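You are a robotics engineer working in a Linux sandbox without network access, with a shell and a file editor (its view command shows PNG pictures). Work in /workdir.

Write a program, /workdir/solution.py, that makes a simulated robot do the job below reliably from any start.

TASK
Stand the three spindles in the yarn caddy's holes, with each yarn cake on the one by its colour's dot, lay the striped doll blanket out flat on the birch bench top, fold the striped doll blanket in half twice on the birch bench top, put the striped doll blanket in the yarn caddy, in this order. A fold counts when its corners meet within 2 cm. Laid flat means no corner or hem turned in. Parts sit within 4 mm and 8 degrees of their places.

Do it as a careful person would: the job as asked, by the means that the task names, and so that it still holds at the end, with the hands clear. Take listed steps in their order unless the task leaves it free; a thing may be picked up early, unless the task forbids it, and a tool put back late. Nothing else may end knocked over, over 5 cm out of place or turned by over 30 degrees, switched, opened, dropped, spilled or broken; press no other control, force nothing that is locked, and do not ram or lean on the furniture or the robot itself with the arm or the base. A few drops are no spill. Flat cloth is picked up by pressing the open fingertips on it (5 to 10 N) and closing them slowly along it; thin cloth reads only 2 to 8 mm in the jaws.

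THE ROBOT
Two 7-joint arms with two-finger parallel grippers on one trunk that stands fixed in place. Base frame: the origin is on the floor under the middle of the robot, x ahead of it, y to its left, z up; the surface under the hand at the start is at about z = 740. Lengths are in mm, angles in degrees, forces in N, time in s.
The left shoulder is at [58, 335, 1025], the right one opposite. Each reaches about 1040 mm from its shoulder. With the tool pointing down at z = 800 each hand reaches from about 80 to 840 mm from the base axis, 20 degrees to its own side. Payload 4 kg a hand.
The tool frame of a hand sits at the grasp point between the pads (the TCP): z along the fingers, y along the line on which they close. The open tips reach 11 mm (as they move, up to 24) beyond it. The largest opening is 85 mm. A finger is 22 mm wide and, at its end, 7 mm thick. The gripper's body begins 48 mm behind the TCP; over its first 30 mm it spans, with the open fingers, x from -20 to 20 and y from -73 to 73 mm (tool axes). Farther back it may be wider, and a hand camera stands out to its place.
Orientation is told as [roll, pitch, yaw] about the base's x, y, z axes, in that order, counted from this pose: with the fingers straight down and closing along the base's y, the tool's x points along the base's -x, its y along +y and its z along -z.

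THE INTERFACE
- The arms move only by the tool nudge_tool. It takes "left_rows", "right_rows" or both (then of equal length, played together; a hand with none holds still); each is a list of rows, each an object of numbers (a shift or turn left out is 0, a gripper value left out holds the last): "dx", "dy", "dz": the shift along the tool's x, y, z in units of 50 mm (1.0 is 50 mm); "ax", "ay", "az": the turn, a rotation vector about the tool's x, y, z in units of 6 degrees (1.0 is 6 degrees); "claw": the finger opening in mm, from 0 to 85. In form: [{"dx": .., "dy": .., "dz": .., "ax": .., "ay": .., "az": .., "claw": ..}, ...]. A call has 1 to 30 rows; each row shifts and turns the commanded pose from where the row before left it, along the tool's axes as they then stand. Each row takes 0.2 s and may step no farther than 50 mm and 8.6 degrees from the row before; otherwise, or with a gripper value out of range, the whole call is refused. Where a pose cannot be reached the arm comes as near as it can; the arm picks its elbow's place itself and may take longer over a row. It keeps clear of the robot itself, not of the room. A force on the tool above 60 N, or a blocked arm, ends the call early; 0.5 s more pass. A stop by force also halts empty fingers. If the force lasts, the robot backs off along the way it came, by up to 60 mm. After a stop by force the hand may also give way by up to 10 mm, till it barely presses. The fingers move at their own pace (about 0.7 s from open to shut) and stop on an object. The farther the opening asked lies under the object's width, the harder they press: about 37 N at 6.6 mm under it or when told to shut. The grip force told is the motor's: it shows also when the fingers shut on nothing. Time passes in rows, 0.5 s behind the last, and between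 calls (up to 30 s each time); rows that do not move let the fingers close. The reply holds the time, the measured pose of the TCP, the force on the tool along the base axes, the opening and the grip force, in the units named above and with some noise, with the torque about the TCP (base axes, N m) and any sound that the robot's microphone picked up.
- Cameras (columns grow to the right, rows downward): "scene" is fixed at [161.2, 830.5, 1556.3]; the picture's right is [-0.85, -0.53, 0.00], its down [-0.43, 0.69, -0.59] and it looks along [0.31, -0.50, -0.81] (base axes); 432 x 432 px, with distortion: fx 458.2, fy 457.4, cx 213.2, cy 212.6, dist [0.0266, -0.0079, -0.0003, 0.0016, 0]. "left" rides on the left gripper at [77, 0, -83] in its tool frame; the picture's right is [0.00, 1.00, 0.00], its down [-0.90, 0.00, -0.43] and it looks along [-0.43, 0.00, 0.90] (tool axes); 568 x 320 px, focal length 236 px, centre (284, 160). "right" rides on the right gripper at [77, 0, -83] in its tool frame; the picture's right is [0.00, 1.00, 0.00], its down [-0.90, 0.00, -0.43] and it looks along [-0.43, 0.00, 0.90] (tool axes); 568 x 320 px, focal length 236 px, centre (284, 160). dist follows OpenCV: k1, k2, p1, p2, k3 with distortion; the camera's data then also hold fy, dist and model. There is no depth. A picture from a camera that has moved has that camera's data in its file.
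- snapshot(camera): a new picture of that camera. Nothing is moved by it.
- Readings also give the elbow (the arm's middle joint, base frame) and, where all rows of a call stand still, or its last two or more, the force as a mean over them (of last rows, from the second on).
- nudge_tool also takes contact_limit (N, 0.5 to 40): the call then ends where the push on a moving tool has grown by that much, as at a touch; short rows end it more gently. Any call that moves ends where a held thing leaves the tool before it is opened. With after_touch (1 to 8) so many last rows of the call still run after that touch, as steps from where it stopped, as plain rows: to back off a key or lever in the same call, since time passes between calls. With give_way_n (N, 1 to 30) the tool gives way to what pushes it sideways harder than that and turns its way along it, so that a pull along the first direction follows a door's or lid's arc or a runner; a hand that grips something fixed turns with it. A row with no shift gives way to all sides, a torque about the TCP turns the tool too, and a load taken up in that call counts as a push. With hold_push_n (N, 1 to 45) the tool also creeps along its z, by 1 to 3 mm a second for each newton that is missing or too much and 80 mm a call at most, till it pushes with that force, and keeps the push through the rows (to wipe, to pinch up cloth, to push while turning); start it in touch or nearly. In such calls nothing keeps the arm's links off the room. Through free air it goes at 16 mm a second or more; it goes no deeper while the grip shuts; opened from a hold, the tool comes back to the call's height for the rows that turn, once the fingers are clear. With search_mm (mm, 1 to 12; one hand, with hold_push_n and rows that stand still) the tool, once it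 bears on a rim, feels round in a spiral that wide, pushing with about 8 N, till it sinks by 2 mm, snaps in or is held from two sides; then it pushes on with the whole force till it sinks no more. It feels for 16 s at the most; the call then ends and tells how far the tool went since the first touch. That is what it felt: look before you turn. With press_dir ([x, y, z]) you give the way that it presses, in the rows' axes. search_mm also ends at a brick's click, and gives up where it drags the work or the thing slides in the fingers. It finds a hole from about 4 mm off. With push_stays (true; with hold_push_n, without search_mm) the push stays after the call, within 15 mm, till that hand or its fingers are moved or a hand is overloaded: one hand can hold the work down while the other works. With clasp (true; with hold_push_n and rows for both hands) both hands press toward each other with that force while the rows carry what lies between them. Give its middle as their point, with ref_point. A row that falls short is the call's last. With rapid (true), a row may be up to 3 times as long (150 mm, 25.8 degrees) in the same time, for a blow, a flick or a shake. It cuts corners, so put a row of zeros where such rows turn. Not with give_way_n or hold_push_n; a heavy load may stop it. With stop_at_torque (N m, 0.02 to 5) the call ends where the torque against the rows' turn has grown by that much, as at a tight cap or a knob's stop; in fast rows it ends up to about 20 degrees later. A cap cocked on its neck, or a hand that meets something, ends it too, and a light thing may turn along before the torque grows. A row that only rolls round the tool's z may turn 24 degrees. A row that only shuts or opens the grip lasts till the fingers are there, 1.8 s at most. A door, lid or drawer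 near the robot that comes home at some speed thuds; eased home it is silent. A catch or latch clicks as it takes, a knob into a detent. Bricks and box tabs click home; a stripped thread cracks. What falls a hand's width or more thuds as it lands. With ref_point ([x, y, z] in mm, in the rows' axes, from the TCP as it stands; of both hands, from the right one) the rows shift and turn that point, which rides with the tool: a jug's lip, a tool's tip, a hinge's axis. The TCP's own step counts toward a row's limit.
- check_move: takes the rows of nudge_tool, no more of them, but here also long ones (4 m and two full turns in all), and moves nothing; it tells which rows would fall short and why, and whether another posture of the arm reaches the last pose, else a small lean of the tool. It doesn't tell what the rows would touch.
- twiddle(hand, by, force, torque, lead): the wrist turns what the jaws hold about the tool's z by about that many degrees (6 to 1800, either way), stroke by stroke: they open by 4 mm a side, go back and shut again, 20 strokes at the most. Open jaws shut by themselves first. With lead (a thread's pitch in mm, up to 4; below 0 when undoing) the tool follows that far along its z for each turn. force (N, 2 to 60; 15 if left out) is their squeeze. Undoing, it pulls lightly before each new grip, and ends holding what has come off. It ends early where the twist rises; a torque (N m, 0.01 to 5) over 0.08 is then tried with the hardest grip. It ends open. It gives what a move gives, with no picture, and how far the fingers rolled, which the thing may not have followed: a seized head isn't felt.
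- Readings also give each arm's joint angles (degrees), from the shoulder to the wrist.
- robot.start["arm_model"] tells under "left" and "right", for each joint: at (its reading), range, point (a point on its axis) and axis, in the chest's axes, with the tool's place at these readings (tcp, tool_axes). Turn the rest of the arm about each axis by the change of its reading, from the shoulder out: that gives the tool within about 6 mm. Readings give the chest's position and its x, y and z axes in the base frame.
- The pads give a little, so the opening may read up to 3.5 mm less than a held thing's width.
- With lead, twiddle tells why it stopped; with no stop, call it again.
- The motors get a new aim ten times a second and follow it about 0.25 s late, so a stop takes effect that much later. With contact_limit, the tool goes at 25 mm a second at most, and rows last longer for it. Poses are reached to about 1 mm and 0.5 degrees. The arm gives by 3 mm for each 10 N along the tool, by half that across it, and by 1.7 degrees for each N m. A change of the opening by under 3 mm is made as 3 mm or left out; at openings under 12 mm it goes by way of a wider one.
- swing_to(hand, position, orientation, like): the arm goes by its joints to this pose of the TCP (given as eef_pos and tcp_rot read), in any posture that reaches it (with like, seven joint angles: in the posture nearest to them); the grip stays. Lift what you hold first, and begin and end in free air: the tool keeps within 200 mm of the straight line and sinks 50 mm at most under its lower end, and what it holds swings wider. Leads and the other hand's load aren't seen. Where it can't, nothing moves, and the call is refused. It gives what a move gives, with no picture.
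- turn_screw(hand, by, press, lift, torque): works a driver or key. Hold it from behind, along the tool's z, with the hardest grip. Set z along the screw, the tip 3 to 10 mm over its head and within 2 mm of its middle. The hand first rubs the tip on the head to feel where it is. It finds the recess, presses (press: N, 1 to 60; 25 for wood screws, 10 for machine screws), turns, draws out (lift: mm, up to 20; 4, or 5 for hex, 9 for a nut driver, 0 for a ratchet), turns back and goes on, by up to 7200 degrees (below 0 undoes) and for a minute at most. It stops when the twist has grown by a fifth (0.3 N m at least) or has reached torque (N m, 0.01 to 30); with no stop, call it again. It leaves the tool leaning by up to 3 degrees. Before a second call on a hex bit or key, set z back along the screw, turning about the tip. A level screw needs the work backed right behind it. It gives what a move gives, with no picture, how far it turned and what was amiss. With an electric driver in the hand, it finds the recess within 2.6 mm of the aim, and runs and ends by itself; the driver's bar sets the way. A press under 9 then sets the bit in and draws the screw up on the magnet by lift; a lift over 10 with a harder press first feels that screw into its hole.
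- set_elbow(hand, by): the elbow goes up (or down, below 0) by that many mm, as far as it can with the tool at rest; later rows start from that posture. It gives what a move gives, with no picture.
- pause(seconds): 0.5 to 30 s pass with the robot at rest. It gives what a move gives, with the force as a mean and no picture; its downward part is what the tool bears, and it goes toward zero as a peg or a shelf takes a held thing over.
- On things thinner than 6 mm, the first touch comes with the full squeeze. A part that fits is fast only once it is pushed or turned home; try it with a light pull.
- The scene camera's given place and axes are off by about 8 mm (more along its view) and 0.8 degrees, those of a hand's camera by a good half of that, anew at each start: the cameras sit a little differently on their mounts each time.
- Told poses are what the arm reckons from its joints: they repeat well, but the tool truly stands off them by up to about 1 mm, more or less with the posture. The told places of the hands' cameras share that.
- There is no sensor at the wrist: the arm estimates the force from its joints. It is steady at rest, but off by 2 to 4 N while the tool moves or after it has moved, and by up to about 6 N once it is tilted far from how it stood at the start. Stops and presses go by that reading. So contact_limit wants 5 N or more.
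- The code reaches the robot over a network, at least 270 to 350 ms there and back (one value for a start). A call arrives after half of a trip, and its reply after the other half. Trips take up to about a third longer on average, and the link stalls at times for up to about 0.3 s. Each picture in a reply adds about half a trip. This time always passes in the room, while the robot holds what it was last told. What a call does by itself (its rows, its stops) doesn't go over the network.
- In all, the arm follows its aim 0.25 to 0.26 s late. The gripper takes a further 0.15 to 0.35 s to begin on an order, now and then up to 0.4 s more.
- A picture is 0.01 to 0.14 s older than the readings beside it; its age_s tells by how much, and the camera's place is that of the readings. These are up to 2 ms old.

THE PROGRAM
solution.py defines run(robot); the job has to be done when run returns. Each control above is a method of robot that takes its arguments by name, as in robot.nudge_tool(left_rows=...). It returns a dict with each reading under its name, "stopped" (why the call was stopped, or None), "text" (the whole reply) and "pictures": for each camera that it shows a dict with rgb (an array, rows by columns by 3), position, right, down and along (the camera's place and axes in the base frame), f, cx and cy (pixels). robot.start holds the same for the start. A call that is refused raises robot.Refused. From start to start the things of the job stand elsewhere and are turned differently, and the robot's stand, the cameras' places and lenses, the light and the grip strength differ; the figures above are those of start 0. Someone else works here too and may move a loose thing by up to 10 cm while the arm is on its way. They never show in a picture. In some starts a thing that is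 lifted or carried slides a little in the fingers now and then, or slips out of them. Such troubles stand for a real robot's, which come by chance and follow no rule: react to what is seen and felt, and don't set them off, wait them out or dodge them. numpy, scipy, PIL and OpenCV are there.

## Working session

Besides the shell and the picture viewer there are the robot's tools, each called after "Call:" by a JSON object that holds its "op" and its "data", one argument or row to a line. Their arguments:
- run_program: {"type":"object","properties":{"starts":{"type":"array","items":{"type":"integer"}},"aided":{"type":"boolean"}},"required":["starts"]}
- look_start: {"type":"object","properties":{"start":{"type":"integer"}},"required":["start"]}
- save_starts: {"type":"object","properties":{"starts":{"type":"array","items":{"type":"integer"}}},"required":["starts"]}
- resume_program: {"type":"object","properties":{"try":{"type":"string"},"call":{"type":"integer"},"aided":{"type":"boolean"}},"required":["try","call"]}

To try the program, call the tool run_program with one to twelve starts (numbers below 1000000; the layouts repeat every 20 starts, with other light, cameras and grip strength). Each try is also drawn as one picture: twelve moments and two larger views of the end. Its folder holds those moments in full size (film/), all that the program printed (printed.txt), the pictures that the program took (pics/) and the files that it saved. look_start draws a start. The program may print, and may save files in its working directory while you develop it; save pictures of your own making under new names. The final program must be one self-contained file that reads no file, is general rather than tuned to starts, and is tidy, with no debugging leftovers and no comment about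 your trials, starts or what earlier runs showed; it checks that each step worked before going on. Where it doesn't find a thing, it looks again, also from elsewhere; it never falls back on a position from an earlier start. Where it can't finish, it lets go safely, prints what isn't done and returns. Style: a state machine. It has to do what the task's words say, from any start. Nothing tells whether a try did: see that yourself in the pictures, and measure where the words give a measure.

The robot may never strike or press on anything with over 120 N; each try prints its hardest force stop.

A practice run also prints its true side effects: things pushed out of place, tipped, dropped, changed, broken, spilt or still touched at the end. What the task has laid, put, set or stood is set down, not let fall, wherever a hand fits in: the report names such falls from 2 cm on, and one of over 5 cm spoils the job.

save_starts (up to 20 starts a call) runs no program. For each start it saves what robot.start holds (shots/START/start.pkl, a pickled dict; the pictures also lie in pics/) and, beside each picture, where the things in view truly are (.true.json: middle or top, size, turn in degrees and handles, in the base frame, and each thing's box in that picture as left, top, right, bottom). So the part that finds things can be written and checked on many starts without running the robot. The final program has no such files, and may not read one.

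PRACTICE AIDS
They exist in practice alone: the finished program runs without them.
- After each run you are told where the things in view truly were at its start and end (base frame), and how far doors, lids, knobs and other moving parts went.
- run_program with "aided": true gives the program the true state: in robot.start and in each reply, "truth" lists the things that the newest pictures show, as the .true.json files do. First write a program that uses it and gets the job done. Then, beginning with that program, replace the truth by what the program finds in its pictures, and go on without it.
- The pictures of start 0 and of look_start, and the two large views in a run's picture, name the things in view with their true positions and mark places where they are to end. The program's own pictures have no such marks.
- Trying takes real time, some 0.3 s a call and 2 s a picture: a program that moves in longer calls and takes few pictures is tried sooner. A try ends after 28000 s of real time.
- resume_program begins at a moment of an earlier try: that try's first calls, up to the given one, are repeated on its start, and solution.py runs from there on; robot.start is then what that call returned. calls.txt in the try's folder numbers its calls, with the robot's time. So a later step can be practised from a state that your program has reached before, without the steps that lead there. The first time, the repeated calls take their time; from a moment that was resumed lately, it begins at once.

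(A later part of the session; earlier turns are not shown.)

```bash
cd /workdir; cat src/b_view.py src/c_parts.py
```

```text
# ---------------------------------------------------------------- pictures

def between_cells(image, cells):
    values = ndimage.map_coordinates(image, cells.reshape(-1, 2).T, order=1, output=np.float32)
    return values.reshape(cells.shape[:-1])


class View:
    """One picture of a hand's camera.  The mount is that camera's error: a shift and a turn in its own axes."""

    def __init__(self, picture, tool, opening, mount):
        self.rgb = picture['rgb'].astype(np.float32)
        self.log = np.log(cv2.GaussianBlur(self.rgb, (0, 0), 0.6) + 6)
        self.focus, self.middle = picture['f'], np.array([picture['cx'], picture['cy']])
        self.told_place = np.array(picture['position'], float)
        self.told_axes = np.array([picture['right'], picture['down'], picture['along']], float).T
        self.tool, self.opening = tool, opening
        self.correct(mount)
        self.clear = self.beside_fingers()

    def correct(self, mount):
        self.place = self.told_place + self.told_axes @ mount[:3]
        self.axes = self.told_axes @ Rotation.from_rotvec(mount[3:], degrees=True).as_matrix()

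    def pixels(self, points):
        local = (points - self.place) @ self.axes
        return self.middle + self.focus * local[..., :2] / np.maximum(local[..., 2:], 1.0)

    def rays(self, pixels):
        flat = (np.asarray(pixels, float) - self.middle) / self.focus
        return flat @ self.axes[:, :2].T + self.axes[:, 2]

    def on_level(self, pixels, z):
        rays = self.rays(pixels)
        return self.place + rays * (z - self.place[2]) / rays[..., 2:]

    def beside_fingers(self):
        """A mask of the pixels that the fingers do not hide."""
        clear = np.ones(self.rgb.shape[:2], np.uint8)
        inner, tip = self.opening / 2, tip_reach(self.opening)
        parts = ([(13, inner - 1, tip + 2), (13, inner + 11, tip + 2), (15, inner - 1, tip - 45),
                  (15, inner + 22, tip - 45)],
                 [(18, inner - 8, tip - 40), (18, inner + 34, tip - 40), (22, 0, -52), (22, 80, -60)])
        for side, part in itertools.product((1, -1), parts):
            corners = np.array([(front * x, side * y, z) for x, y, z in part for front in (1, -1)])
            outline = self.pixels(self.tool[:3] + corners @ axes_of(self.tool).T)
            cv2.fillConvexPoly(clear, cv2.convexHull(outline.astype(np.int32)), 0)
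        return clear

    def read(self, image, points):
        return between_cells(image, self.pixels(points)[..., ::-1])

    def sample(self, points):
        """The colours seen at a grid of points, and where they are in plain view."""
        where = self.pixels(points).astype(np.float32)
        colours = cv2.remap(self.rgb, where, None, cv2.INTER_LINEAR, borderMode=cv2.BORDER_REPLICATE)
        return colours, cv2.remap(self.clear, where, None, cv2.INTER_NEAREST) > 0


class Plan:
    """A level square of the room as a view shows it from straight above."""

    def __init__(self, view, middle, z, reach, scale=1.0, angle=0.0):
        self.scale, self.axes = scale, np.array([toward(angle), toward(angle + 90)])
        steps = np.arange(0, 2 * reach + scale / 2, scale) - reach
        self.points = np.asarray(middle[:2]) + np.stack(np.meshgrid(steps, steps, indexing='ij'), -1) @ self.axes
        self.rgb, self.seen = view.sample(np.dstack([self.points, np.full(self.points.shape[:2], z)]))
        self.log = np.log(self.rgb + 6)

    def read(self, image, points):
        return between_cells(image, (points - self.points[0, 0]) @ self.axes.T / self.scale)

    def ring_mean(self, image, inner, outer):
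        size = math.ceil(outer / self.scale)
        radius = np.hypot(*np.mgrid[-size:size + 1, -size:size + 1]) * self.scale
        kernel = ((radius >= inner) & (radius <= outer)).astype(np.float32)
        return cv2.filter2D(image, -1, kernel / kernel.sum(), borderType=cv2.BORDER_REPLICATE)

    def peaks(self, score, least, apart, most=12):
        """The places of the highest scores, best first."""
        highest = ndimage.maximum_filter(score, size=2 * round(apart / self.scale) + 1)
        cells = np.argwhere((score == highest) & (score > least))
        return [self.points[tuple(cell)] for cell in cells[np.argsort(-score[tuple(cells.T)])][:most]]


class Eyes:
    """Takes pictures with the hands' cameras and knows how those sit."""

    def __init__(self, body):
        self.body = body
        self.mount = {hand: np.zeros(6) for hand in HANDS}
        self.offset = np.zeros(3)

    def look(self, hand):
        picture = dict(self.body.robot.snapshot(camera=hand)['pictures'][hand])
        picture['position'] = np.array(picture['position']) - self.offset
        return View(picture, self.body.measured(hand), self.body.opening(hand), self.mount[hand])

    def look_at(self, hand, target, distance, twist=None, loaded=False):
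        """A view of a target from above, with the wrist as near to a twist as it gets.  A loaded hand stays shut."""
        chain = self.body.chain[hand]
        twist = chain.twist(self.body.aim[hand]) if twist is None else twist
        choices = sorted(itertools.product(range(-150, 151, 15), (25, 15, 5, -5, 35, 45)),
                         key=lambda choice: abs(choice[0] - twist) + 4 * abs(choice[1] - 25))
        sight = CAMERA_PLACE + distance * CAMERA_AXES @ unit([0, -0.35 if loaded else -0.12, 1])
        for turn, tilt in choices:
            tool = holding(sight, target, bearing(target[:2] - chain.base) + turn, tilt)
            if abs(wrap(chain.twist(tool))) < 160 and chain.ease(tool) > 14:
                self.body.travel(hand, tool, opening=None if loaded else 85)
                return self.look(hand)
        raise Setback('a place cannot be looked at')

    def align(self, views):
        """Take out the shift between the told places of camera and tool, from views at several headings."""
        rows = np.vstack([np.c_[axes_of(view.tool), np.eye(3)[:, :2]] for view in views])
        apart = np.concatenate([view.told_place - view.tool[:3] for view in views])
        shift = at(np.linalg.lstsq(rows, apart, rcond=None)[0][3:], 0)
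        self.offset += shift
        for view in views:
            view.told_place -= shift


# ---------------------------------------------------------------- the caddy

BLOCK_TOP, RIM_TOP, TRAY_FLOOR = 770.0, 772.0, 746.0
HOLE_PITCH, DOT_BEFORE_HOLE = 80.0, 37.5
CADDY_HALF_WIDTH, WALL, BLOCK_END, TRAY_START, TRAY_END = 128.0, 8.0, 47.0, -49.0, -275.0
TRAY_MIDDLE = (TRAY_START + TRAY_END) / 2
COLOURS = ('blue', 'pink', 'cream')
# Round marks: their radius, and the mix of log red, green and blue in which they stand out from their ground.
SPOTS = {'hole': (4.3, (-0.4, -0.4, -0.2)),
         'blue': (8.7, (-0.9, 0.0, 0.9)), 'pink': (8.7, (1.0, -2.0, 1.0)), 'cream': (8.7, (-1.5, 0.0, 3.0)),
         'blue core': (9.0, (1.0, 0.0, -1.0)), 'pink core': (9.0, (-0.5, 1.5, -1.0)),
         'cream core': (6.8, (-0.3, -0.4, -0.3))}


class Caddy:
    """Its own frame has its origin at the middle hole, x along the holes and y away from the tray."""

    def __init__(self, origin, angle, colours):
        self.origin, self.angle, self.colours = np.array(origin, float), angle, colours

    def point(self, x, y):
        return self.origin + x * toward(self.angle) + y * toward(self.angle + 90)

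    def own(self, point):
        return (point[..., :2] - self.origin) @ np.array([toward(self.angle), toward(self.angle + 90)]).T

    def hole(self, index):
        return self.point((index - 1) * HOLE_PITCH, 0)

    def beyond(self, points):
        """How far points lie outside the caddy's outline."""
        x, y = self.own(points).T
        return np.max([abs(x) - CADDY_HALF_WIDTH, y - BLOCK_END, TRAY_END - WALL - y], axis=0)

    def in_tray(self, points):
        return (self.beyond(points) < -WALL / 2) & (self.own(points)[..., 1] < TRAY_START + WALL / 2)

    def floor_at(self, point):
        if self.beyond(point) > 0:
            return BENCH
        return BLOCK_TOP if self.own(point)[1] > TRAY_START else TRAY_FLOOR

    def solid(self):
        """Points on the top of the walls and of the block."""
        x, y = np.meshgrid(np.linspace(-CADDY_HALF_WIDTH, CADDY_HALF_WIDTH, 33), np.linspace(TRAY_END - WALL, BLOCK_END, 42))
        keep = (abs(x) > CADDY_HALF_WIDTH - WALL - 1) | (y < TRAY_END + 1) | (y > TRAY_START - 3)
        return np.c_[self.point(x[keep][:, None], y[keep][:, None]), np.full(keep.sum(), RIM_TOP)]

    def top_gear(self):
        """The corners of the room over the block that the dots and the cakes take up."""
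        return np.array([at(self.point(x, y), z) for x in (-115, 115) for y, z in
                         ((TRAY_START, BLOCK_TOP), (-32, BLOCK_TOP + 42), (35, BLOCK_TOP + 42), (35, BLOCK_TOP))])

    def marks(self):
        """The holes and dots: kind and place in the caddy's frame."""
        for index, colour in enumerate(self.colours):
            yield 'hole', ((index - 1) * HOLE_PITCH, 0.0)
            yield colour, ((index - 1) * HOLE_PITCH, -DOT_BEFORE_HOLE)


def mark_contrast(plan, kind):
    radius, tint = SPOTS[kind][0], plan.log @ np.float32(SPOTS[kind][1])
    return (plan.ring_mean(tint, 0, 0.75 * radius) - plan.ring_mean(tint, radius + 2.5, radius + 6)) * plan.seen


def find_caddy(view, middle, reach, order=None):
    """The caddy, by its row of three dots and the holes beside them; None where it does not show.

    Once the order of the dots' colours is known, the holes need not show.
    """
    plan = Plan(view, middle, BLOCK_TOP, reach)
    contrast = {kind: mark_contrast(plan, kind) for kind in ('hole', *COLOURS)}
    near = {kind: ndimage.maximum_filter(score, size=7) for kind, score in contrast.items()}
    best, found = 0.0, None
    for blue, pink in itertools.product(*(plan.peaks(contrast[kind], 0.2, 10, 25) for kind in ('blue', 'pink'))):
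        for colours in [order] if order else itertools.permutations(COLOURS):
            step = (blue - pink) / (colours.index('blue') - colours.index('pink'))
            size = norm(step) / HOLE_PITCH
            if abs(size - 1) > 0.12:
                continue
            dots = [pink + (index - colours.index('pink')) * step for index in range(3)]
            holes = [dot + size * DOT_BEFORE_HOLE * left_of(unit(step)) for dot in dots]
            scores = [plan.read(near[kind], dot) for kind, dot in zip(colours, dots)]
            scores += scores if order else [plan.read(near['hole'], hole) for hole in holes]
            total = np.clip(scores, 0, 0.5).sum() * 2
            if total > max(best, 3.9):
                best, found = total, Caddy(holes[1], bearing(step), colours)
    return found


def spot_middle(plan, kind, play):
    """The middle of a round mark within some play of the plan's middle, or None."""
    radius, middle = SPOTS[kind][0], plan.points.mean((0, 1))
    contrast = mark_contrast(plan, kind) * (np.linalg.norm(plan.points - middle, axis=-1) <= play)
    if contrast.max() < 0.25:
        return None
    spot = plan.points[np.unravel_index(contrast.argmax(), contrast.shape)]
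    shade = plan.rgb.mean(-1) if kind in ('hole', 'cream core') else plan.log @ np.float32(SPOTS[kind][1])
    for _ in range(3):
        away = np.linalg.norm(plan.points - spot, axis=-1)
        inside, around = away < radius + 2.5, (away > radius + 2) & (away < radius + 5)
        if not plan.seen[inside].all():
            return None
        ground, mark = np.median(shade[around]), np.median(shade[away < 0.7 * radius])
        weight = np.clip(((shade - ground) / (mark - ground + 1e-6) - 0.3) / 0.4, 0, 1) * inside
        if not 0.65 < weight.sum() * plan.scale ** 2 / (math.pi * radius ** 2) < 1.4:
            return None
        spot = np.tensordot(weight, plan.points, 2) / weight.sum()
    return spot


def read_marks(view, caddy, play=5.0):
    """For each mark that shows: its place in the caddy's frame and its pixel."""
    found = []
    for kind, own in caddy.marks():
        spot = spot_middle(Plan(view, caddy.point(*own), BLOCK_TOP, play + 16, 0.5), kind, play)
        if spot is not None:
            found.append((own, view.pixels(at(spot, BLOCK_TOP))))
    return found


def fit_caddy(caddy, sightings, mount=None):
    """Fit the caddy to marks read in views and, where a first guess of it is given, the camera's mount too.

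    Returns the caddy, the mount and the mean miss.
    """
    def misses(guess):
        fitted, rows = Caddy(guess[:2], guess[2], caddy.colours), []
        for view, marks in sightings:
            if mount is not None:
                view.correct(guess[3:])
            rows += [view.on_level(pixel, BLOCK_TOP)[:2] - fitted.point(*own) for own, pixel in marks]
        return np.concatenate(rows)

    doubt = np.array([6, 6, 12, 0.6, 0.6, 0.6])
    first = np.r_[caddy.origin, caddy.angle, [] if mount is None else mount]
    best = least_squares(lambda guess: np.r_[misses(guess) / 0.5, guess[3:] / doubt[:len(guess) - 3]], first,
                         loss='soft_l1', f_scale=2.0).x
    return Caddy(best[:2], best[2], caddy.colours), best[3:], float(np.sqrt(np.mean(misses(best) ** 2)))


# ---------------------------------------------------------------- spindles and cakes in pictures

SPINDLE_LENGTH, SPINDLE_RADIUS, TENON_LENGTH, TENON_RADIUS = 85.0, 5.5, 19.0, 4.0
SPINDLE_TINT = np.float32([0, -3, 2])
SPINDLE_TOP = BLOCK_TOP + SPINDLE_LENGTH - TENON_LENGTH
CAKE_RADIUS, CAKE_HEIGHT = 27.0, 40.0


def dark_band(profile, widths, play):
    """The dark band near the middle of a profile (0.5 mm a sample) with the sharpest edges: offset and weaker edge."""
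    places = (np.arange(len(profile)) - (len(profile) - 1) / 2) * 0.5
    profile = ndimage.grey_opening(profile, 13)
    offset, width = np.meshgrid(np.arange(-play, play + 0.05, 0.1), widths)
    rises = [np.interp(offset + side * (width / 2 + 1.2), places, profile)
             - np.interp(offset + side * (width / 2 - 1.2), places, profile) for side in (1, -1)]
    best = np.unravel_index((rises[0] + rises[1]).argmax(), offset.shape)
    return offset[best], min(rises[0][best], rises[1][best])


def fit_spindle(view, middle, angle):
    """Refine a lying spindle: its middle and the bearing of its tenon, or None where it is none."""
    shaft, tenon = 2 * SPINDLE_RADIUS + np.arange(0.25, 2.3, 0.25), 2 * TENON_RADIUS + np.arange(0, 1.3, 0.25)
    stations = np.array([-18, -6, 6, 18])
    for play in (5, 2, 1):
        plan = Plan(view, middle, middle[2], 64, 0.5, angle)
        along, across = np.moveaxis((plan.points - middle[:2]) @ plan.axes.T, -1, 0)
        light = np.sqrt(plan.rgb[..., 1] / np.median(plan.rgb[..., 1][(abs(across) < 14) & (abs(along) < 40)]))

        def section(station):
            return light[abs(along[:, 0] - station) < 5].mean(0)

        offsets, edges = np.array([dark_band(section(station), shaft, play) for station in stations]).T
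        slide, end_edge = dark_band(light[:, abs(across[0]) < 2.5].mean(1), SPINDLE_LENGTH + np.arange(-1, 10, 0.5),
                                    3 * play)
        slope, offset = np.polyfit(stations, offsets, 1)
        middle, angle = middle + at([slide, offset] @ plan.axes, 0), angle + math.degrees(slope)
    ahead, behind = (dark_band(section(end), tenon, 0.8)[1] - dark_band(section(end), shaft, 0.8)[1] for end in (32, -32))
    body, beside = (abs(along) < 38) & (abs(across) < 3), (abs(along) < 38) & (abs(abs(across) - 12) < 3)
    red, green, blue = np.median(plan.log[body], 0) - np.percentile(plan.log[beside], 70, axis=0)
    log('   spindle?', middle, round(angle, 1), round(plan.seen[body].mean(), 2), (np.r_[edges, end_edge, ahead, behind, red, green, blue] * 100).astype(int))  #DBG
    if (plan.seen[body].all() and min(end_edge, edges.min()) > 0.06 and abs(ahead - behind) > 0.04
            and green < -0.2 and blue > green and abs(red - green) < 0.3):
        return middle, angle + (180 if behind > ahead else 0)
    return None


def lying_spindles(view, middle, reach, floor_at):
    """Spindles that lie around a point: middle and bearing of the tenon.  floor_at tells the height under a point."""
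    level, hits = TRAY_FLOOR + SPINDLE_RADIUS, []
    for angle in range(0, 180, 10):
        plan = Plan(view, middle, level, reach, 1.5, angle)
        tint = cv2.blur(plan.log @ SPINDLE_TINT, (3, 15))
        ridge = (tint - np.maximum(np.roll(tint, 7, 1), np.roll(tint, -7, 1))) * plan.seen
        stretch = np.minimum(ridge, np.minimum(np.roll(ridge, 16, 0), np.roll(ridge, -16, 0)))
        beyond = np.maximum(np.maximum(np.roll(ridge, 38, 0), np.roll(ridge, -38, 0)), 0)
        score = cv2.blur(stretch - 0.5 * beyond, (1, 9))
        hits += [(float(plan.read(score, place)), place, angle) for place in plan.peaks(score, 0.2, 9, 5)]
    found, tried = [], []
    for _, place, angle in sorted(hits, key=lambda hit: -hit[0]):
        if len(tried) < 10 and all(gap_to_segment(place, *ends) > 7 for ends in tried):
            tried.append((place - 40 * toward(angle), place + 40 * toward(angle)))
            fit = fit_spindle(view, view.on_level(view.pixels(at(place, level)), floor_at(place) + SPINDLE_RADIUS), angle)
            if fit and all(norm(fit[0] - other) > 8 for other, _ in found):
                found.append(fit)
    return found


def yarn_mask(view, colours, kind):
    """Where colours, given as logs, are those of one yarn."""
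    red, green, blue = np.moveaxis(colours, -1, 0)
    if kind == 'blue':
        return blue - red > 0.3
    if kind == 'pink':
        return (red - green > 0.25) & (blue > green + 0.03)
    wood = np.percentile((view.log[..., 0] - view.log[..., 2])[view.clear > 0], 65)
    return (red - blue < wood - 0.13) & (abs(red - green) < 0.25) & (blue - red < 0.15)


def cake_core(view, colour, top, play):
    """The middle of an upright cake's top, looked for near a place; None where it is not there."""
    plan = Plan(view, top, top[2], play + 22, 0.5)
    spot = spot_middle(plan, f'{colour} core', play)
    if spot is None:
        return None
    ring = (abs(np.linalg.norm(plan.points - spot, axis=-1) - 16) < 4) & plan.seen
    share = yarn_mask(view, plan.log[ring], colour).mean()
    log('   cake?', colour, spot, round(share, 2))  #DBG
    return at(spot, top[2]) if share > 0.85 else None


def upright_cake(view, colour, middle, reach, floor_at):
    """The middle of the top of a cake that stands around a point, or None."""
    level = TRAY_FLOOR + CAKE_HEIGHT
    plan = Plan(view, middle, level, reach)
    yarn = plan.ring_mean(yarn_mask(view, plan.log, colour).astype(np.float32), 12, 20)
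    for place in plan.peaks(mark_contrast(plan, f'{colour} core') * (yarn > 0.6), 0.25, 12, 4):
        top = cake_core(view, colour, view.on_level(view.pixels(at(place, level)), floor_at(place) + CAKE_HEIGHT), 3)
        if top is not None:
            return top
    return None


def spindle_stands(view, hole):
    """Whether a dark upright shaft shows over a hole."""
    side = at(left_of(unit(hole - view.place[:2])), 0)
    shaft = np.array([at(hole, z) for z in np.arange(BLOCK_TOP + 8, SPINDLE_TOP - 8, 4)])
    green = view.log[..., 1]
    inside = np.min([view.read(green, shaft + offset * side) for offset in (-3.5, 3.5)], axis=0)
    outside = np.max([view.read(green, shaft + offset * side) for offset in (-9, 9)], axis=0)
    log('   stands?', np.round(outside - inside, 1))  #DBG
    return np.mean(outside - inside > 0.2) > 0.7


def cake_sits(view, hole, colour):
    """Whether a cake of this colour shows round the spindle in a hole."""
    plan = Plan(view, hole, BLOCK_TOP + CAKE_HEIGHT, 24)
    ring = (abs(np.linalg.norm(plan.points - hole, axis=-1) - 17) < 4) & plan.seen
    log('   sits?', colour, ring.sum(), yarn_mask(view, plan.log[ring], colour).mean())  #DBG
    return ring.sum() > 300 and yarn_mask(view, plan.log[ring], colour).mean() > 0.7


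def column(middle, radius, low, high):
    """Points on an upright cylinder."""
    count = max(4, round(radius * 0.8))
    return np.array([at(middle[:2] + radius * toward(360 * step / count), z)
                     for step in range(count) for z in np.arange(high, low, -8.0)])


def rod(middle, angle):
    """Points on a lying spindle."""
    return np.array([middle + at(along * toward(angle) + across * toward(angle + 90), 2)
                     for along in np.linspace(-42, 42, 12) for across in (-5, 5)])
```

```bash
cd /workdir; cat src/d_caddy.py
```

```text
# ---------------------------------------------------------------- setting up the caddy

HAND = 'left'
CADDY_SEARCH = ((450, 500), (450, 250), (600, 700), (300, 700), (650, 400), (450, 0))
PART_SEARCH = ((0, -150), (0, 40), (170, -120), (-170, -120), (0, -330))
SPINDLE_TILT, SPINDLE_OPENING = 10.0, 34.0
CAKE_OPENING = 74.0


class Load:
    """A part in the hand: where it was taken, how wide the fingers stood round it, and a point of it in the tool's frame."""

    def __init__(self, caddy, grasp, opening, point):
        self.caddy, self.grasp, self.opening, self.point = caddy, grasp, opening, point

    def way_back(self, caddy):
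        """The pose that it was taken in, moved along with the caddy if it came from there."""
        if self.caddy.beyond(self.grasp) > 0:
            return self.grasp
        place = at(caddy.point(*self.caddy.own(self.grasp)), self.grasp[2])
        return pose(place, self.grasp[3] + caddy.angle - self.caddy.angle, self.grasp[4])


class CaddyWork:
    """The states that stand the spindles in their holes and put the cakes on them."""

    def __init__(self, body, eyes):
        self.body, self.eyes = body, eyes
        self.caddy = None
        self.spindle_in = [False] * 3
        self.cake_on = [False] * 3
        self.spindles, self.cakes = [], {}
        self.load = None
        self.setbacks = 0

    def undone(self):
        return [step for step, done in (('stand the spindles in the holes', self.spindle_in),
                                        ('put each cake on its spindle', self.cake_on)) if not all(done)]

    def start(self):
        self.body.park('right')
        return self.inspect if self.caddy and self.setbacks % 3 < 2 else self.find

    def let_go(self):
        """Set a part that is still held back down where it came from."""
        body, load = self.body, self.load
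        self.setbacks += 1
        body.rise(HAND, max(20, 915 - body.aim[HAND][2]))
        if load and body.opening(HAND) > 5:
            grasp = load.way_back(self.caddy)
            body.travel(HAND, shifted(grasp, 45 * UP), 915)
            body.move({HAND: [grasp]}, pace=5, contact_limit=8)
            body.grip(load.opening, HAND)
            body.rise(HAND, 80)
        self.load = None
        return self.start

    # ---- looking

    def find(self):
        """Find the caddy and, on its marks, how the camera sits."""
        order = self.caddy.colours if self.caddy else None
        for middle in CADDY_SEARCH:
            view = self.eyes.look_at(HAND, at(middle, BLOCK_TOP), 430)
            caddy = find_caddy(view, middle, 380, order)
            if caddy:
                break
        else:
            raise Setback('the caddy does not show')
        sightings, aside = [], 20 * (self.setbacks % 2)
        for twist, distance in ((135, 200), (70, 250), (-70, 200), (-135, 250)):
            view = self.eyes.look_at(HAND, at(caddy.point(0, -18), BLOCK_TOP), distance + aside, twist + aside)
            seen = find_caddy(view, caddy.origin, 160, order)
            if seen:
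                sightings.append((view, read_marks(view, seen)))
        if sum(len(marks) >= (3 if order else 4) for _, marks in sightings) < 3:
            raise Setback("the caddy's marks do not show well")
        self.eyes.align([view for view, _ in sightings])
        caddy, mount, miss = fit_caddy(caddy, sightings, np.zeros(6))
        log('caddy', caddy.origin, round(caddy.angle, 1), 'mount', mount, 'miss %.2f' % miss, 'offset', self.eyes.offset)  #DBG
        if miss > 0.6:
            raise Setback('the views of the caddy disagree')
        self.caddy, self.eyes.mount[HAND] = caddy, mount
        return self.inspect

    def track(self, view):
        """Follow the caddy, should it have been moved.  Returns whether its marks show."""
        for afresh in (False, True):
            guess = find_caddy(view, self.caddy.origin, 240, self.caddy.colours) if afresh else self.caddy
            marks = read_marks(view, guess) if guess else []
            if len(marks) < 3:
                continue
            caddy, _, miss = fit_caddy(guess, [(view, marks)])
            moved = max(norm(caddy.hole(index) - self.caddy.hole(index)) for index in range(3))
            log('   track', afresh, len(marks), 'moved %.1f miss %.2f' % (moved, miss))  #DBG
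            if miss < 1.5:
                self.caddy = caddy if moved > 3 else self.caddy
                return True
        log('   track FAILED')  #DBG
        return False

    def stands_still(self, goal):
        """Look, on the loaded hand's way to a pose, whether the caddy stands where it did."""
        before, twist = self.caddy, wrap(self.body.chain[HAND].twist(goal))
        for distance, turn in ((310, 0), (400, 60), (400, 120)):
            view = self.eyes.look_at(HAND, at(before.point(0, -25), BLOCK_TOP), distance,
                                     twist - math.copysign(turn, twist), loaded=True)
            if self.track(view):
                return self.caddy is before
        raise Setback('the caddy does not show')

    def locate(self):
        """A view of the whole caddy, wherever it now stands."""
        for _ in range(3):
            before = self.caddy
            view = self.eyes.look_at(HAND, at(before.point(0, -125), TRAY_FLOOR), 390)
            if not self.track(view):
                self.find()
            elif norm(self.caddy.origin - before.origin) < 40:
                return view
        raise Setback('the caddy does not show')

    def inspect(self):
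        """See what is in place, find the loose parts and choose what comes next."""
        view = self.locate()
        for index, colour in enumerate(self.caddy.colours):
            hole = self.caddy.hole(index)
            self.cake_on[index] = self.spindle_in[index] and cake_sits(view, hole, colour)
            bare = spot_middle(Plan(view, hole, BLOCK_TOP, 19, 0.5), 'hole', 3) is not None
            log('   hole', index, 'memory', self.spindle_in[index], 'bare', bare, 'stands', spindle_stands(view, hole), 'cake', self.cake_on[index])  #DBG
            self.spindle_in[index] = (self.cake_on[index] or spindle_stands(view, hole)
                                      or self.spindle_in[index] and not bare)
        if all(self.cake_on):
            self.spindles, self.cakes = [], {}
            return None
        for count, own in enumerate(PART_SEARCH):
            middle = self.caddy.point(*own)
            if count:
                view = self.eyes.look_at(HAND, at(middle, TRAY_FLOOR), 360, (-90, 90)[(count + self.setbacks) % 2])
            self.find_parts(view, middle)
            if self.cakes if all(self.spindle_in) else self.spindles:
                return self.pick_cake if all(self.spindle_in) else self.pick_spindle
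        raise Setback('a spindle or cake does not show')

    def find_parts(self, view, middle):
        floor_at = self.caddy.floor_at
        self.spindles = [] if all(self.spindle_in) else lying_spindles(view, middle, 260, floor_at)
        tops = {colour: upright_cake(view, colour, middle, 260, floor_at)
                for colour, done in zip(self.caddy.colours, self.cake_on) if not done}
        self.cakes = {colour: top for colour, top in tops.items() if top is not None}
        log('parts', len(self.spindles), list(self.cakes))  #DBG

    def obstacles(self, without=None):
        """Points on the caddy and on the things in and around it, but for the thing at one place."""
        things = [(top, column(top, CAKE_RADIUS, top[2] - CAKE_HEIGHT, top[2])) for top in self.cakes.values()]
        things += [(middle, rod(middle, angle)) for middle, angle in self.spindles]
        for index in range(3):
            hole = self.caddy.hole(index)
            if self.spindle_in[index]:
                things.append((hole, column(hole, SPINDLE_RADIUS, BLOCK_TOP, SPINDLE_TOP)))
            if self.cake_on[index]:
                things.append((hole, column(hole, CAKE_RADIUS, BLOCK_TOP, BLOCK_TOP + CAKE_HEIGHT)))
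        kept = [points for place, points in things if without is None or norm(place[:2] - without[:2]) > 6]
        return np.vstack([self.caddy.solid(), *kept])

    def seat(self, goal):
        """Lower what is held until it bears; where that is on a rim, feel round for the way in."""
        body = self.body
        bears = body.move({HAND: [shifted(goal, -5 * UP)]}, pace=2, contact_limit=8)
        if bears and body.measured(HAND)[2] > goal[2] + 2:
            body.feel_in(HAND, -UP)
        log('   seat', bears and bears[:60], (body.measured(HAND) - goal)[:3])  #DBG
        if not bears or body.measured(HAND)[2] > goal[2] + 8:
            raise Setback('a part does not go home')

    # ---- spindles

    @staticmethod
    def spindle_grasp(middle, angle):
        """The pose that takes a lying spindle near its head, and the place of its tenon's end in the tool's frame."""
        axis = at(toward(angle), 0)
        lowest = np.array([11.0, 0.0, tip_reach(2 * SPINDLE_RADIUS)])
        tool = holding(lowest, middle - 34 * axis - (SPINDLE_RADIUS - 0.6) * UP, angle + 180, -SPINDLE_TILT)
        return tool, (middle + SPINDLE_LENGTH / 2 * axis - tool[:3]) @ axes_of(tool)

    def choose_spindle(self):
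        """The lying spindle that leaves the arm and the hand the most room."""
        choices = []
        for middle, angle in self.spindles:
            grasp, _ = self.spindle_grasp(middle, angle)
            room = hand_clearance(grasp, SPINDLE_OPENING, self.obstacles(middle))
            ease = self.body.chain[HAND].ease(grasp)
            if room > 1 and ease > 1:
                choices.append((min(room, 8) + ease / 4, middle, angle))
        if not choices:
            raise Setback('no spindle can be taken')
        return max(choices, key=lambda choice: choice[0])[1:]

    def choose_hole(self, end):
        """The next hole, in the order that leaves the most room for all of them, and the heading to come with."""
        chain, points = self.body.chain[HAND], self.obstacles()
        empty = [index for index in range(3) if not self.spindle_in[index]]
        shafts = {index: column(self.caddy.hole(index), SPINDLE_RADIUS, BLOCK_TOP, SPINDLE_TOP) for index in empty}
        ways = []
        for index, heading in itertools.product(empty, range(0, 360, 10)):
            seat = holding(end, at(self.caddy.hole(index), BLOCK_TOP - TENON_LENGTH), heading, 90 - SPINDLE_TILT)
            room = hand_clearance(seat, SPINDLE_OPENING, points)
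            ease = min(chain.ease(seat), chain.ease(at_height(seat, 915))) if room > 3 else 0
            if ease > 3:
                beside = {other: hand_clearance(seat, SPINDLE_OPENING, shafts[other]) for other in empty}
                ways.append((index, heading, min(ease, 22) - abs(wrap(chain.twist(seat))) / 60, room, beside))

        def best(index, earlier):
            rooms = [min([room, *(beside[other] for other in earlier)]) for *_, room, beside in ways]
            return max([(way[2] + min(room, 12), way[1]) for way, room in zip(ways, rooms)
                        if way[0] == index and room > 3], default=(-99, None))

        def worth(order):
            scores = [best(index, order[:count])[0] for count, index in enumerate(order)]
            return min(scores) + sum(scores) / 10

        order = max(itertools.permutations(empty), key=worth)
        log('   holes', order, [best(index, order[:count]) for count, index in enumerate(order)])  #DBG
        heading = best(order[0], ())[1]
        if heading is None:
            raise Setback('no hole can be reached with a spindle')
        return order[0], heading

    def pick_spindle(self):
        body = self.body
        middle, angle = self.choose_spindle()
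        grasp, _ = self.spindle_grasp(middle, angle)
        body.travel(HAND, shifted(grasp, at(35 * toward(angle), 80)), opening=85)
        fit = fit_spindle(self.eyes.look(HAND), middle, angle)
        if fit is None or abs(wrap(fit[1] - angle)) > 10:
            raise Setback('the spindle is not where it was seen')
        grasp, end = self.spindle_grasp(*fit)
        self.spindles = [spindle for spindle in self.spindles if spindle[0] is not middle]
        self.take(Load(self.caddy, grasp, SPINDLE_OPENING, end), 0, 2 * SPINDLE_RADIUS)
        return self.stand_spindle

    def take(self, load, squeeze, width):
        """Go down round a part, shut the fingers to an opening, lift it, and see that something that wide is held."""
        body = self.body
        body.go(HAND, np.r_[shifted(load.grasp, 42 * UP), load.opening])
        body.go(HAND, shifted(load.grasp, 5 * UP), contact_limit=12)
        body.settle(HAND, load.grasp)
        body.grip(squeeze, HAND)
        self.load = load
        body.go(HAND, shifted(load.grasp, 50 * UP))
        if abs(body.opening(HAND) - width + 0.5) > 3:
            raise Setback('the fingers do not hold the part')

    def stand_spindle(self):
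        body, end = self.body, self.load.point
        index, heading = self.choose_hole(end)

        def over_hole(height):
            return holding(end, at(self.caddy.hole(index), BLOCK_TOP + height), heading, 90 - SPINDLE_TILT)

        if not self.stands_still(over_hole(0)):
            return self.stand_spindle
        body.travel(HAND, over_hole(78), 915)
        body.go(HAND, over_hole(14))
        body.settle(HAND, over_hole(10))
        self.eyes.look(HAND)  #DBG
        self.seat(over_hole(-TENON_LENGTH))
        body.grip(SPINDLE_OPENING, HAND)
        self.load = None
        body.go(HAND, over_hole(20), np.r_[shifted(over_hole(50), at(-70 * toward(heading), 0)), 85])
        self.spindle_in[index] = spindle_stands(self.eyes.look(HAND), self.caddy.hole(index))
        return self.inspect

    # ---- cakes

    def ways_to_hold(self, top, tilt):
        """Headings at which the hand fits round a cake with its top at a place: their worth, twist and heading."""
        chain, points = self.body.chain[HAND], self.obstacles(top)
        for heading in range(0, 360, 15):
            tool = pose(top - 5 * UP, heading, tilt)
            room = hand_clearance(tool, CAKE_OPENING, points)
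            ease = min(chain.ease(tool), chain.ease(at_height(tool, 910))) if room > 2 else 0
            if ease > 3:
                yield min(ease, 16) + 2 * min(room, 8), wrap(chain.twist(tool)), heading

    def choose_cake(self):
        """The next cake's hole, and the tilt and heading to take it with that leave the most room at both ends."""
        twist = self.body.chain[HAND].twist(self.body.aim[HAND])
        for index, colour in enumerate(self.caddy.colours):
            plans, goal = [], at(self.caddy.hole(index), BLOCK_TOP + CAKE_HEIGHT)
            for tilt in (0, -12, 12, -24) if colour in self.cakes else ():
                for take, put in itertools.product(self.ways_to_hold(self.cakes[colour], tilt), self.ways_to_hold(goal, tilt)):
                    turns = abs(take[1] - twist) / 40 + abs(put[1] - take[1]) / 15
                    plans.append((take[0] + put[0] - turns - abs(tilt) / 2, tilt, take[2]))
                if plans and max(plans)[0] > 54:
                    break
            if plans:
                log('   cake plan', index, max(plans))  #DBG
                return index, *max(plans)[1:]
        raise Setback('no cake can be taken')

    def pick_cake(self):
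        index, tilt, heading = self.choose_cake()
        colour = self.caddy.colours[index]
        top = self.cakes.pop(colour)
        self.body.travel(HAND, pose(top + at(-35 * toward(heading), 75), heading, tilt), opening=85)
        top = cake_core(self.eyes.look(HAND), colour, top, 8)
        if top is None:
            raise Setback('the cake is not where it was seen')
        grasp = pose(top - 5 * UP, heading, tilt)
        self.take(Load(self.caddy, grasp, CAKE_OPENING, 5 * UP @ axes_of(grasp)), 40, 2 * CAKE_RADIUS)
        return functools.partial(self.thread_cake, index)

    def thread_cake(self, index):
        body, load = self.body, self.load
        tilt, twist = load.grasp[4], wrap(body.chain[HAND].twist(load.grasp))
        ways = list(self.ways_to_hold(at(self.caddy.hole(index), BLOCK_TOP + CAKE_HEIGHT), tilt))
        if not ways:
            raise Setback('the spindle cannot be reached with a cake')
        heading = max(ways, key=lambda way: way[0] - abs(way[1] - twist) / 15)[2]

        def over_hole(bottom):
            return holding(load.point, at(self.caddy.hole(index), bottom + CAKE_HEIGHT), heading, tilt)

        if not self.stands_still(over_hole(BLOCK_TOP)):
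            return functools.partial(self.thread_cake, index)
        body.travel(HAND, over_hole(SPINDLE_TOP + 14))
        body.settle(HAND, over_hole(SPINDLE_TOP + 10))
        self.eyes.look(HAND)  #DBG
        self.seat(over_hole(BLOCK_TOP))
        body.grip(CAKE_OPENING, HAND)
        self.load = None
        body.go(HAND, over_hole(SPINDLE_TOP))
        return self.inspect
```

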